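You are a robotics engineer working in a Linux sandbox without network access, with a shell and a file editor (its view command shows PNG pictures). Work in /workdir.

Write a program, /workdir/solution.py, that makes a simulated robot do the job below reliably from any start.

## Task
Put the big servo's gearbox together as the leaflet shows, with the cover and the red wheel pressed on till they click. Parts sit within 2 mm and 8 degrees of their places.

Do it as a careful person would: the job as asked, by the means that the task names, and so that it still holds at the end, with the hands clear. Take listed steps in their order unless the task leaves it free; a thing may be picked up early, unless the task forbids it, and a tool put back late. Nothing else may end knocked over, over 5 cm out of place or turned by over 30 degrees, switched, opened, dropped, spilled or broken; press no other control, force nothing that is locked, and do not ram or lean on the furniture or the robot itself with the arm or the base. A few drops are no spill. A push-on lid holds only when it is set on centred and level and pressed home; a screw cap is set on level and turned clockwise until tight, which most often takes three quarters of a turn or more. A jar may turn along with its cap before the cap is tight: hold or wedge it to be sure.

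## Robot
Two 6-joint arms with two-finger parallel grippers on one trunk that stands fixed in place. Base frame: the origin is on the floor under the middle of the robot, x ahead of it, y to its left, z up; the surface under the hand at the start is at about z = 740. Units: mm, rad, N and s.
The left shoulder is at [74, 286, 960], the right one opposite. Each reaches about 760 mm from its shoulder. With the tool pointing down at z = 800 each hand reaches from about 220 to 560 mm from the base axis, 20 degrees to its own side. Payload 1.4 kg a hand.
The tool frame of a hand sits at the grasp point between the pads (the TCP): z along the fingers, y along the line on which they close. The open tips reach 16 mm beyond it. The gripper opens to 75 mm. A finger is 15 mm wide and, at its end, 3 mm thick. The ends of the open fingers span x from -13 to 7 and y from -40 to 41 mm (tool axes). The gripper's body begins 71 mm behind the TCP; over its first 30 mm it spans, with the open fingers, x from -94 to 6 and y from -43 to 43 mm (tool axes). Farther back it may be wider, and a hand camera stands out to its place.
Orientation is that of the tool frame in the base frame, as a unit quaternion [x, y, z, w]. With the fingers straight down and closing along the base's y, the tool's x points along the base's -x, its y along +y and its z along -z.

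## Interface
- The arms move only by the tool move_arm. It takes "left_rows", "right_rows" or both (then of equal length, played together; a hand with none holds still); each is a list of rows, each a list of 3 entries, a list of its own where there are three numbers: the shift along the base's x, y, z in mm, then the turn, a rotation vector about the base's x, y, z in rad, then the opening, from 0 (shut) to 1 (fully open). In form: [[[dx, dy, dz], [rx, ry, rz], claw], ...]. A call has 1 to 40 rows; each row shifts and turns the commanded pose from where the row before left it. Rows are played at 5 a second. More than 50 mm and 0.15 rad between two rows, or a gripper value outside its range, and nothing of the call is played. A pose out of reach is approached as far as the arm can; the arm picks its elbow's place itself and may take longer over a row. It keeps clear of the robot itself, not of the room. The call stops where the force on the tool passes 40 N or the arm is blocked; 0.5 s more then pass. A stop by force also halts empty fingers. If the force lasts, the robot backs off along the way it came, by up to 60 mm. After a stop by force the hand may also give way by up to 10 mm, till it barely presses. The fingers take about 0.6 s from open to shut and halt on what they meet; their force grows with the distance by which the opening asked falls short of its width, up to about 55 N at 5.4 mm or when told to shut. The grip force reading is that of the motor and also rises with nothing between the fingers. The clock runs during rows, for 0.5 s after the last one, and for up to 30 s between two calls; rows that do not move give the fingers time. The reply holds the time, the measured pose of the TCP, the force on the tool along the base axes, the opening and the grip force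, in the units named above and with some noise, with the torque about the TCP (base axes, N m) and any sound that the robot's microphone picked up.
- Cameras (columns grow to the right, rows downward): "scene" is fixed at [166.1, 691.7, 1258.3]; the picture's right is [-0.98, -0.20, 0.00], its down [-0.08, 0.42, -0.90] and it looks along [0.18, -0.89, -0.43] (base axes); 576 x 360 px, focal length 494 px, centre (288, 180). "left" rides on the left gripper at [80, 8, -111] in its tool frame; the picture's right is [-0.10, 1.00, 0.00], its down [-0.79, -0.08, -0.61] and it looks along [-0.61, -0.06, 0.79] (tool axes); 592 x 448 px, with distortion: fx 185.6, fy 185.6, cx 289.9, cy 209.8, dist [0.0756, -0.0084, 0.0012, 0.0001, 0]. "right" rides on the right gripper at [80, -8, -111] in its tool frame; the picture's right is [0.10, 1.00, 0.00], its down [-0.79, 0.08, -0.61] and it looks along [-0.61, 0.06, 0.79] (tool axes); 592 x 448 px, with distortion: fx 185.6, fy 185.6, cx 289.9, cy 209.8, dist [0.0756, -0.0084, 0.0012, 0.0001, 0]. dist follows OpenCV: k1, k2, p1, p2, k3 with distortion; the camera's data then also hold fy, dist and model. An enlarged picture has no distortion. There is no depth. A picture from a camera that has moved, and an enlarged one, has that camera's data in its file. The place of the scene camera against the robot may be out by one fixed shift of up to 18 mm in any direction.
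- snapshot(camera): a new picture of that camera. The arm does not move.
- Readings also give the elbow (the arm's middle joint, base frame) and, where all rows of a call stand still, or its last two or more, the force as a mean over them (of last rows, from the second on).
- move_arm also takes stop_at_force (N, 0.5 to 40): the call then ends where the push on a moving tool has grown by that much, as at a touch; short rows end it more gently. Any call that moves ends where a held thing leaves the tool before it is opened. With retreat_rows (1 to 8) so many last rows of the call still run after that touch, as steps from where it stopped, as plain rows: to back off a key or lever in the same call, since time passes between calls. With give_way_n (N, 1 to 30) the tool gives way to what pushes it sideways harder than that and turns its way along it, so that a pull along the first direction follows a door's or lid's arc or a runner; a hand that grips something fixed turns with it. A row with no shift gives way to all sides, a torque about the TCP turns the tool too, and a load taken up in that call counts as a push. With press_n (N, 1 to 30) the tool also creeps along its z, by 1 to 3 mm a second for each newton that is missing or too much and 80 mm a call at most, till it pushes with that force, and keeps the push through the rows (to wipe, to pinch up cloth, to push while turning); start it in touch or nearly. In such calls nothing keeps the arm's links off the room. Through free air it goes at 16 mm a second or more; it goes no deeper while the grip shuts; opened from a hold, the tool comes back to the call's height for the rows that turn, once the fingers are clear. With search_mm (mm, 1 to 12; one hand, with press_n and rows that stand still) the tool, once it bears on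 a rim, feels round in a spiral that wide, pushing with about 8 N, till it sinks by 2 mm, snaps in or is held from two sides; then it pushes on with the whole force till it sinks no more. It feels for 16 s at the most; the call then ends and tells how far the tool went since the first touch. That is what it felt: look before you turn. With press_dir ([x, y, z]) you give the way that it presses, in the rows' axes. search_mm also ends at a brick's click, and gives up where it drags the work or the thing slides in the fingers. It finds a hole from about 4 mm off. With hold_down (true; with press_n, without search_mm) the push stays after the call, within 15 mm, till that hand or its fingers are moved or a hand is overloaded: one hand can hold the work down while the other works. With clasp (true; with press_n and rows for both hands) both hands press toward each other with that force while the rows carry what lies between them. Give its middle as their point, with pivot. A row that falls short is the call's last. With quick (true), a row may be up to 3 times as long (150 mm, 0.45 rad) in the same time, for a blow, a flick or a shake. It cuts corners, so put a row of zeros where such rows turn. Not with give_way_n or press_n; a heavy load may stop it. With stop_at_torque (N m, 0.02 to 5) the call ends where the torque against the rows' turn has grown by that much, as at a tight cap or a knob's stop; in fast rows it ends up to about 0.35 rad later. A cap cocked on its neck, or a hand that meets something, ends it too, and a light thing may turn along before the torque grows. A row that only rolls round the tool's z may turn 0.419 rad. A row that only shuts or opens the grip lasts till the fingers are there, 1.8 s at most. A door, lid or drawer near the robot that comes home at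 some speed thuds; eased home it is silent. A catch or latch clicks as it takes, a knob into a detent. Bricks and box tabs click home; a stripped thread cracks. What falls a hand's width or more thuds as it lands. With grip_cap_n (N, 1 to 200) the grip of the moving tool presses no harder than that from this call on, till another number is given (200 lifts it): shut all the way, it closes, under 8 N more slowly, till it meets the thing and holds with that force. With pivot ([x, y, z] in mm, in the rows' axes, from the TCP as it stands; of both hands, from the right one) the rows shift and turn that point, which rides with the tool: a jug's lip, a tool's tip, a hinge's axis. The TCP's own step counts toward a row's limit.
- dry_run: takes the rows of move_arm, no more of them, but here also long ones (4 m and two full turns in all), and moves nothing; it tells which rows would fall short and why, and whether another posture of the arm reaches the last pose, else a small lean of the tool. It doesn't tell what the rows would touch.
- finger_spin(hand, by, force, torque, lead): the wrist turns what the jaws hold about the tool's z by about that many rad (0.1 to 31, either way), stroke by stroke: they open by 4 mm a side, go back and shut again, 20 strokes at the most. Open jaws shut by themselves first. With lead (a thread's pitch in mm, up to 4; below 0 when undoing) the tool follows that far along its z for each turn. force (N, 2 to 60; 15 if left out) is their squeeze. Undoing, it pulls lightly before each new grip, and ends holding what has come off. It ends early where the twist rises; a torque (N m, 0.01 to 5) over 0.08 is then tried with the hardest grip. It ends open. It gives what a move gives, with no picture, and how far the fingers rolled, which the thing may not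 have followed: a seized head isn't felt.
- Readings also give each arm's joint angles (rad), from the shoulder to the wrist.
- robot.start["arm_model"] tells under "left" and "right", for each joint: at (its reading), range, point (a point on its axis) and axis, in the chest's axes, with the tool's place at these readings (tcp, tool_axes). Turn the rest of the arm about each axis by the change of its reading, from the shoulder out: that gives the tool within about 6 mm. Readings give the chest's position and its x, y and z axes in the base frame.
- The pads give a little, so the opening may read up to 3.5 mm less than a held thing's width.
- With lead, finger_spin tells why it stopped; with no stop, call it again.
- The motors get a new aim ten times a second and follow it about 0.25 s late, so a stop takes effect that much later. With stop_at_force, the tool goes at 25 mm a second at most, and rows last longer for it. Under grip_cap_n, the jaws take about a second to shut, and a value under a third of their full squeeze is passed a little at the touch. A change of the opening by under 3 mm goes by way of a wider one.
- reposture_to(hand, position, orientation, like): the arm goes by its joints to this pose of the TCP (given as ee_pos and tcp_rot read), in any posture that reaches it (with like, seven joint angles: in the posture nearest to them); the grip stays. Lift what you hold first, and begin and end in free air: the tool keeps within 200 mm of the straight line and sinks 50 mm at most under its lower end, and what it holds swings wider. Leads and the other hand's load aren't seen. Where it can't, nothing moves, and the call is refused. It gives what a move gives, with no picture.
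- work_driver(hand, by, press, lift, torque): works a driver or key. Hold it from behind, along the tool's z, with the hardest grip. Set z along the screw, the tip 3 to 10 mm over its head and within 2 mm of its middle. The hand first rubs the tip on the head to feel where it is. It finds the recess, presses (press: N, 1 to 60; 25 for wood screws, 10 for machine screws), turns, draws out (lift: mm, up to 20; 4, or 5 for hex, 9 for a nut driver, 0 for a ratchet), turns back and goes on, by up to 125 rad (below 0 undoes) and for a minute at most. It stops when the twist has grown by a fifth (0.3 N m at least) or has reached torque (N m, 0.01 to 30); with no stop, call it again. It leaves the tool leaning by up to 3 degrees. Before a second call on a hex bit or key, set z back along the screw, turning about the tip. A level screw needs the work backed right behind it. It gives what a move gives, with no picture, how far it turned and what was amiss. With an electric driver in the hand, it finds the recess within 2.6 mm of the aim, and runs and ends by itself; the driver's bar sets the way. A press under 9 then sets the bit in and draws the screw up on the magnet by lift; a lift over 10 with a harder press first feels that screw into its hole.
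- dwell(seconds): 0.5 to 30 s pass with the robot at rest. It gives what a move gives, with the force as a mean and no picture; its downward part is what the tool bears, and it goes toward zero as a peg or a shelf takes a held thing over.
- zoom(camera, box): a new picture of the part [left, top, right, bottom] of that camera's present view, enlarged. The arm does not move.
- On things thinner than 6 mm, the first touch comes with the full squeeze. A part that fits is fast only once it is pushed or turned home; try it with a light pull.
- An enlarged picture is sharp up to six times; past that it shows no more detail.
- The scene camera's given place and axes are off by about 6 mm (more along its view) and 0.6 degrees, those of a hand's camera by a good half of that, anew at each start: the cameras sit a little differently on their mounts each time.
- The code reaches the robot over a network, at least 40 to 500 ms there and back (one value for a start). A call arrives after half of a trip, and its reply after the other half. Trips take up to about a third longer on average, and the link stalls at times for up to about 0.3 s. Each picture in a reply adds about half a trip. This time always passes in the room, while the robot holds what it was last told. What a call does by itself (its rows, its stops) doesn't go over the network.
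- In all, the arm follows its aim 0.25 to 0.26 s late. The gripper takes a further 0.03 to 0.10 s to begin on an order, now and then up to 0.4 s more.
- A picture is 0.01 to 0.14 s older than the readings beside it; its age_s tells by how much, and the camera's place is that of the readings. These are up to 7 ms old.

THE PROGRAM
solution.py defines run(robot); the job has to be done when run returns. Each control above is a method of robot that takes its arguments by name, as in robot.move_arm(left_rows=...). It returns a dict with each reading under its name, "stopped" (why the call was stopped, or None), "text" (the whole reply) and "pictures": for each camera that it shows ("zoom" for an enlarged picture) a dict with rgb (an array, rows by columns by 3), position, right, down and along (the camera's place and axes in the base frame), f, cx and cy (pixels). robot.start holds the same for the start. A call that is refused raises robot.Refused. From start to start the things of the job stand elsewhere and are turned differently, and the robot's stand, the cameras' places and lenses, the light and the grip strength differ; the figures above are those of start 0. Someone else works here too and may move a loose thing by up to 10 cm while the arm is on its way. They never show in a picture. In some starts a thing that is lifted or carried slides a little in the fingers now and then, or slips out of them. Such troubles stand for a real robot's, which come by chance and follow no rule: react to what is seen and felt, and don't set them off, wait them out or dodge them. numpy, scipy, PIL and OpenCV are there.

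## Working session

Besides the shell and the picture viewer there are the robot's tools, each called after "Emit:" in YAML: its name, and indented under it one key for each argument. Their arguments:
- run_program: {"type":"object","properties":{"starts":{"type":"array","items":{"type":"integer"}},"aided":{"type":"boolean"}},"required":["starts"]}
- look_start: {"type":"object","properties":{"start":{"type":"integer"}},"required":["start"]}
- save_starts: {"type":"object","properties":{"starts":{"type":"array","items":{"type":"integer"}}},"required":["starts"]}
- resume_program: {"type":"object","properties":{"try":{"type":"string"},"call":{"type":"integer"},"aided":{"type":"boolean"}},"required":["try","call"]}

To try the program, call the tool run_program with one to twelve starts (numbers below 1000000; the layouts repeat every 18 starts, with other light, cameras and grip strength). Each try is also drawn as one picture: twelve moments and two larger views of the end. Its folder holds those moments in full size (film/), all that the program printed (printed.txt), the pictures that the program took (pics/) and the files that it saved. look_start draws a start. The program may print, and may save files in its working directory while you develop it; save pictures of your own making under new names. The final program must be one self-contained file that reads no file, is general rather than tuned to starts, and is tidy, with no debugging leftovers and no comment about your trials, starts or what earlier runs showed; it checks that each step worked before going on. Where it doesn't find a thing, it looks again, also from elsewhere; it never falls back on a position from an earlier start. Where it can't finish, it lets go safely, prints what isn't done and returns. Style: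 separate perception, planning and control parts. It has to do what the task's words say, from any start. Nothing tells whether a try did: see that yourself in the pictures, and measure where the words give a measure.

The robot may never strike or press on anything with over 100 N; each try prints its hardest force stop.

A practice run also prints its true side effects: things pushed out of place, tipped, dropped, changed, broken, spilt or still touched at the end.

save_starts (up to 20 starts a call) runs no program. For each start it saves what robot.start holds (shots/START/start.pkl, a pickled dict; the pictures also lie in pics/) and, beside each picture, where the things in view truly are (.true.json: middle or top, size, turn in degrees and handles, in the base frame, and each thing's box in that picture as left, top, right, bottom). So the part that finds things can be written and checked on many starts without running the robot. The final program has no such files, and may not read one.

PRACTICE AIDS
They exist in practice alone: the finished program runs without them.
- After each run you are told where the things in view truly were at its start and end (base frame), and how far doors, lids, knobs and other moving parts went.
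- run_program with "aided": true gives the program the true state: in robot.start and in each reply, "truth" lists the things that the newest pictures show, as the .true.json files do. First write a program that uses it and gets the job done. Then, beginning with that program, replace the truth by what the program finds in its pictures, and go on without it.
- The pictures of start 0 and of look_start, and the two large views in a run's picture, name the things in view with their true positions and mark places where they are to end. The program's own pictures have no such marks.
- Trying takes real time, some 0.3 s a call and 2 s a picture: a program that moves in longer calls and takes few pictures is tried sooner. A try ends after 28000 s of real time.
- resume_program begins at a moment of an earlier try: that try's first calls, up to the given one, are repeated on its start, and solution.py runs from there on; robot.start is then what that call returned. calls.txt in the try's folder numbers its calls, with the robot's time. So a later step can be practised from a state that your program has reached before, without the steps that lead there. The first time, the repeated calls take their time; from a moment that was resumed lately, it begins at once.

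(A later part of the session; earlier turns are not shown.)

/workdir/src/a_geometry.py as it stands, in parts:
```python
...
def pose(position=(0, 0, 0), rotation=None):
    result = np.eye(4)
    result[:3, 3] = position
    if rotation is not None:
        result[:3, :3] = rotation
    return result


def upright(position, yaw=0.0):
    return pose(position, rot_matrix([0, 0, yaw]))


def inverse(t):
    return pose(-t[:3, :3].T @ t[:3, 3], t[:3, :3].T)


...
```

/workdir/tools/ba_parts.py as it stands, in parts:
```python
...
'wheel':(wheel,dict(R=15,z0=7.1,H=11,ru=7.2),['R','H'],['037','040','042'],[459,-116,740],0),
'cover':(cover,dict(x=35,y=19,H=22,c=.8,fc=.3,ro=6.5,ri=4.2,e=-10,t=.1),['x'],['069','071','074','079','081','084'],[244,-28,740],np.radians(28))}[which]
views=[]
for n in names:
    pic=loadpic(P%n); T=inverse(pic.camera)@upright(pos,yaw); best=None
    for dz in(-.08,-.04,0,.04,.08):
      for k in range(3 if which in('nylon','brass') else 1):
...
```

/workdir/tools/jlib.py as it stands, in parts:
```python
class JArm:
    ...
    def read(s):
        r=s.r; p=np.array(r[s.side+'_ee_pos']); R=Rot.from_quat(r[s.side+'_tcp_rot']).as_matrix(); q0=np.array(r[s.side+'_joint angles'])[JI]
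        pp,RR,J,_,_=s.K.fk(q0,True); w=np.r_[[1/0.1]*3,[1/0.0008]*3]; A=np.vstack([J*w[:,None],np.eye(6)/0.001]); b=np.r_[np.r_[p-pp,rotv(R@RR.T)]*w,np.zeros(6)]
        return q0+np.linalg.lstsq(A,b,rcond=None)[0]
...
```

View /workdir/view/a.png

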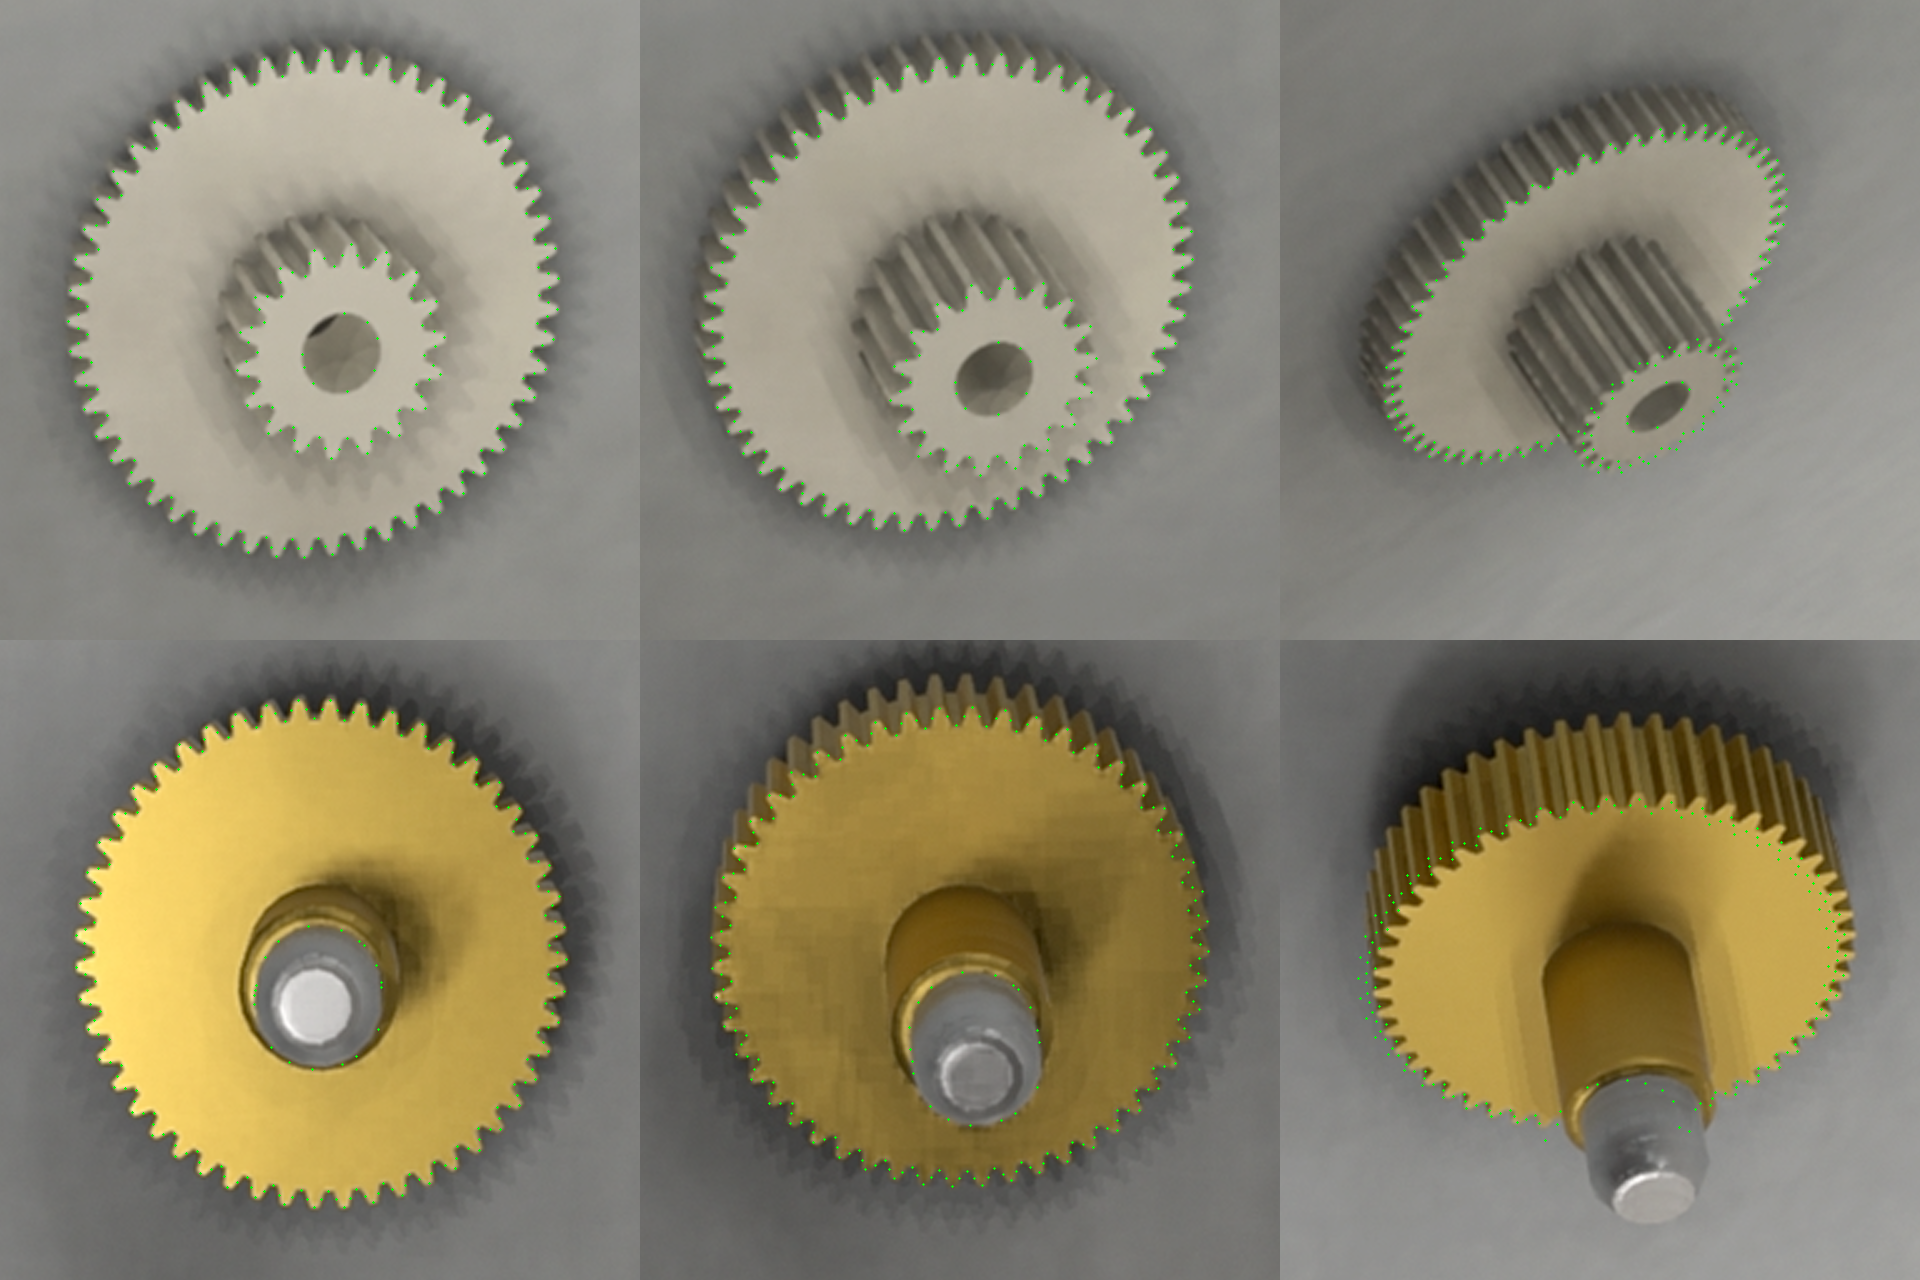

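View /workdir/view/b.png

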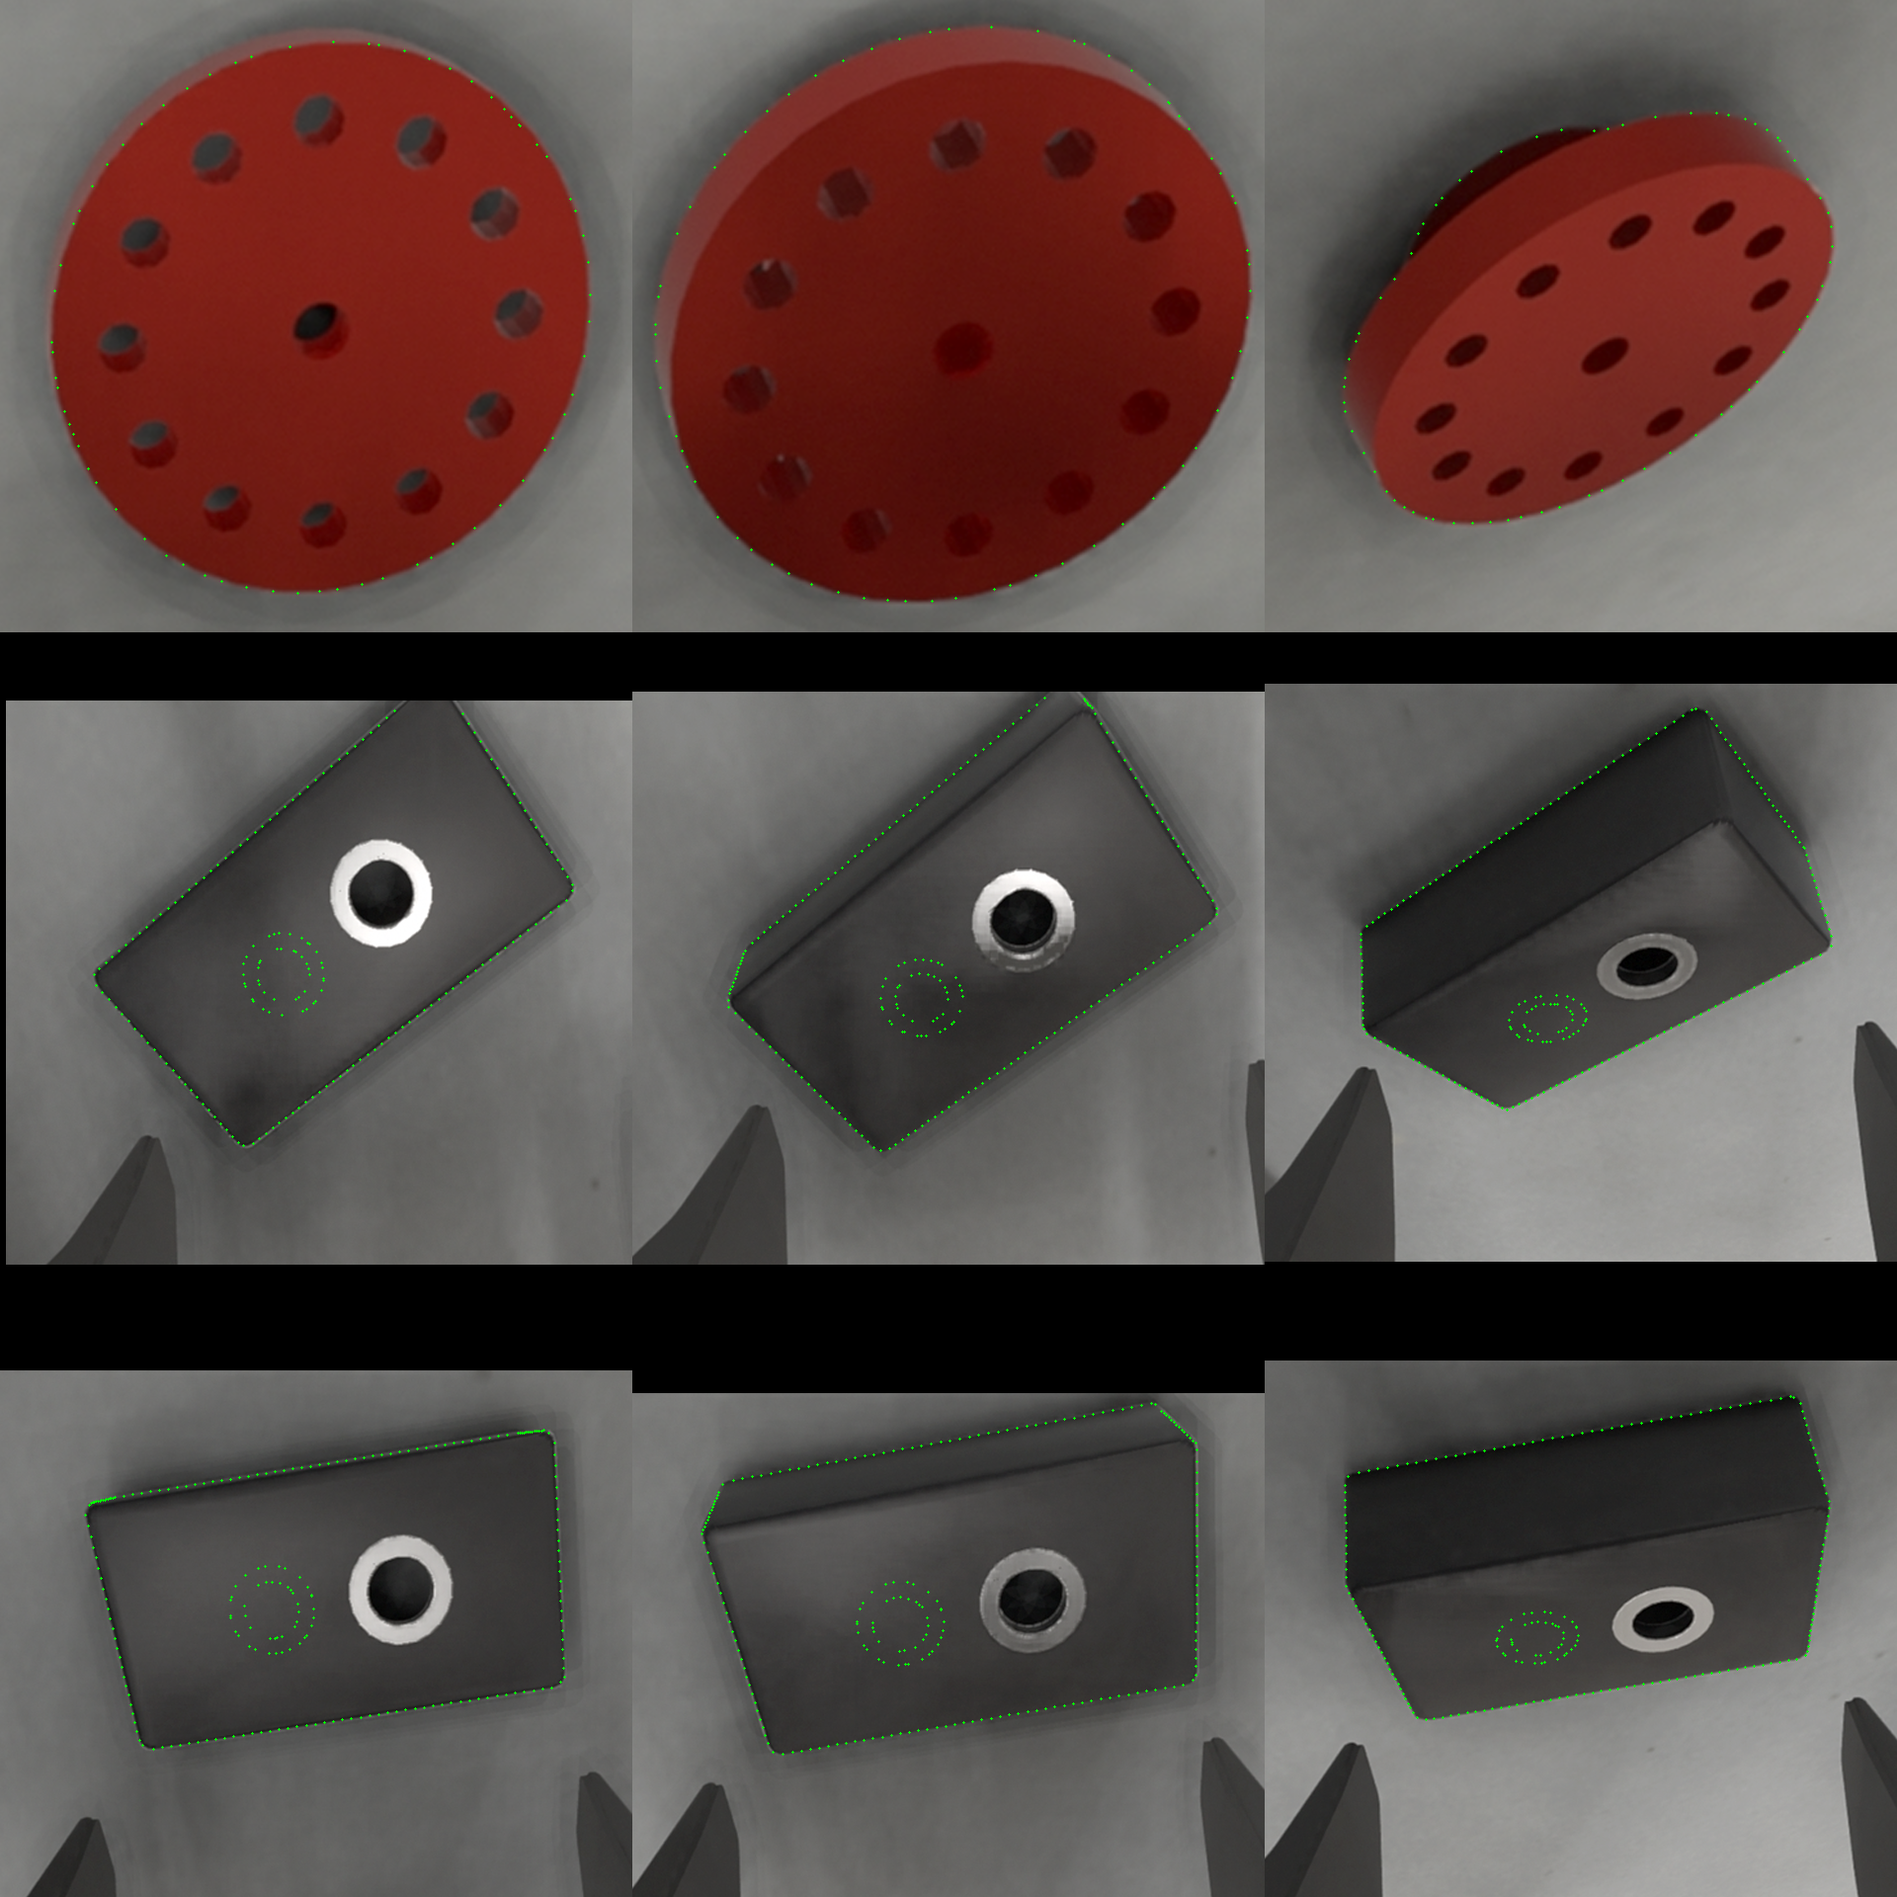

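```bash
cd /workdir && sed -i "s/ro=6.5,ri=4.2,e=-10,t=.1/ro=7.5,ri=4.8,e=-10,t=.1/; s/np.radians(28)/np.radians(208)/" tools/ba_parts.py && python3 - <<'EOF'
s=open('tools/ba_parts.py').read()
s=s.replace("T=inverse(pic.camera)@upright(pos,yaw); best=None","T=inverse(pic.camera)@upright(pos,yaw); best=None\n    if views and which!='cover': T=inverse(pic.camera)@views[-1]['pic'].camera@views[-1]['T']; T=pose(T[:3,3]*(1+(0.0 if len(views)==1 else 0.02)),T[:3,:3])")
s=s.replace("for dz in(-.08,-.04,0,.04,.08):","for dz in np.arange(-.08,.081,.02):")
open('tools/ba_parts.py','w').write(s)
EOF
for w in nylon brass cover; do python3 tools/ba_parts.py $w; done; python3 -c "
import cv2,numpy as np
cv2.imwrite('view/a.png',cv2.resize(np.vstack([cv2.imread('view/%s.png'%w)[:640] for w in('nylon','brass','cover')]),None,fx=.7,fy=.7,interpolation=cv2.INTER_AREA))"
```

```text
047 0.8416002 1.0 [(np.float64(0.040949153076655066), np.float64(24.075949471041188)), (np.float64(-0.13810882383330558), np.float64(15.005723487358242))]
050 0.90257466 0.9951923076923077 [(np.float64(0.040898178146180644), np.float64(20.666509881260673)), (np.float64(-0.14041245645862116), np.float64(7.37420219418107))]
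052 0.4612406 0.8317307692307693 [(np.float64(0.04024230217314692), np.float64(9.84451845878196)), (np.float64(0.03075852412212034), np.float64(1.3284584561443125))]
{'r0': 11.55, 'R': 12.5, 'zd': 3.3, 'f': 0.64, 'c': 0.32, 'p0': 4.11, 'rp': 5.08, 'H': 11.19, 'f2': 0.55, 'c2': 0.36, 'rh': 1.88}
[[0.09 0.08 0.15]
 [1.   1.   0.74]]
[ 363.06 -239.63  751.08] 0.9211227088675886
[ 362.6  -241.5   751.27] 1.2378878378063969
[ 357.48 -242.21  750.26] 1.258945685998692
059 0.92855096 0.995 [(np.float64(-0.043161230624524184), np.float64(25.683482012461525))]
061 0.8094814 0.97 [(np.float64(-0.0440581760925137), np.float64(10.05399962664868))]
064 0.5131736 0.77 [(np.float64(0.040444702064146014), np.float64(14.225440066439903))]
{'r0': 12.57, 'R': 13.5, 'z0': 5.8, 'zd': 11.1, 'f': 0.51, 'c': 0.43, 'rs': 4.14, 'zs': 20.8, 'r1': 3.25, 'z1': 24.94, 'r2': 2.0, 'H': 27.0}
[[0.14 0.2  0.17]
 [0.98 0.99 0.98]]
[236.85  91.02 750.41] 4.386978232631623
[237.57  91.47 746.72] 4.778735506005717
[236.    92.79 741.15] 5.495631901362089
069 0.44338083 0.9735099337748344 []
071 0.48467892 0.8653846153846154 []
074 0.5009491 0.9415204678362573 []
079 0.427637 0.6923076923076923 []
081 0.4555043 0.8888888888888888 []
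084 0.5669896 0.9883040935672515 []
{'x': 35, 'y': 18.87, 'H': 22.17, 'c': 1.16, 'fc': 0.14, 'ro': 7.9, 'ri': 5.05, 'e': -10.05, 't': 0.45}
[[0.17 0.19 0.19 0.22 0.2  0.16]
 [1.   0.98 0.91 0.98 0.96 0.97]]
[232.91 -19.13 737.  ] 4.579558738764411
[235.97 -21.75 735.67] 4.914889611306483
[236.17 -26.15 736.38] 5.885788095254441
[235.87 -20.44 740.01] 4.564005332092735
[234.9  -16.17 737.7 ] 5.040526178124523
[235.22 -20.24 734.32] 5.29056856478017
```

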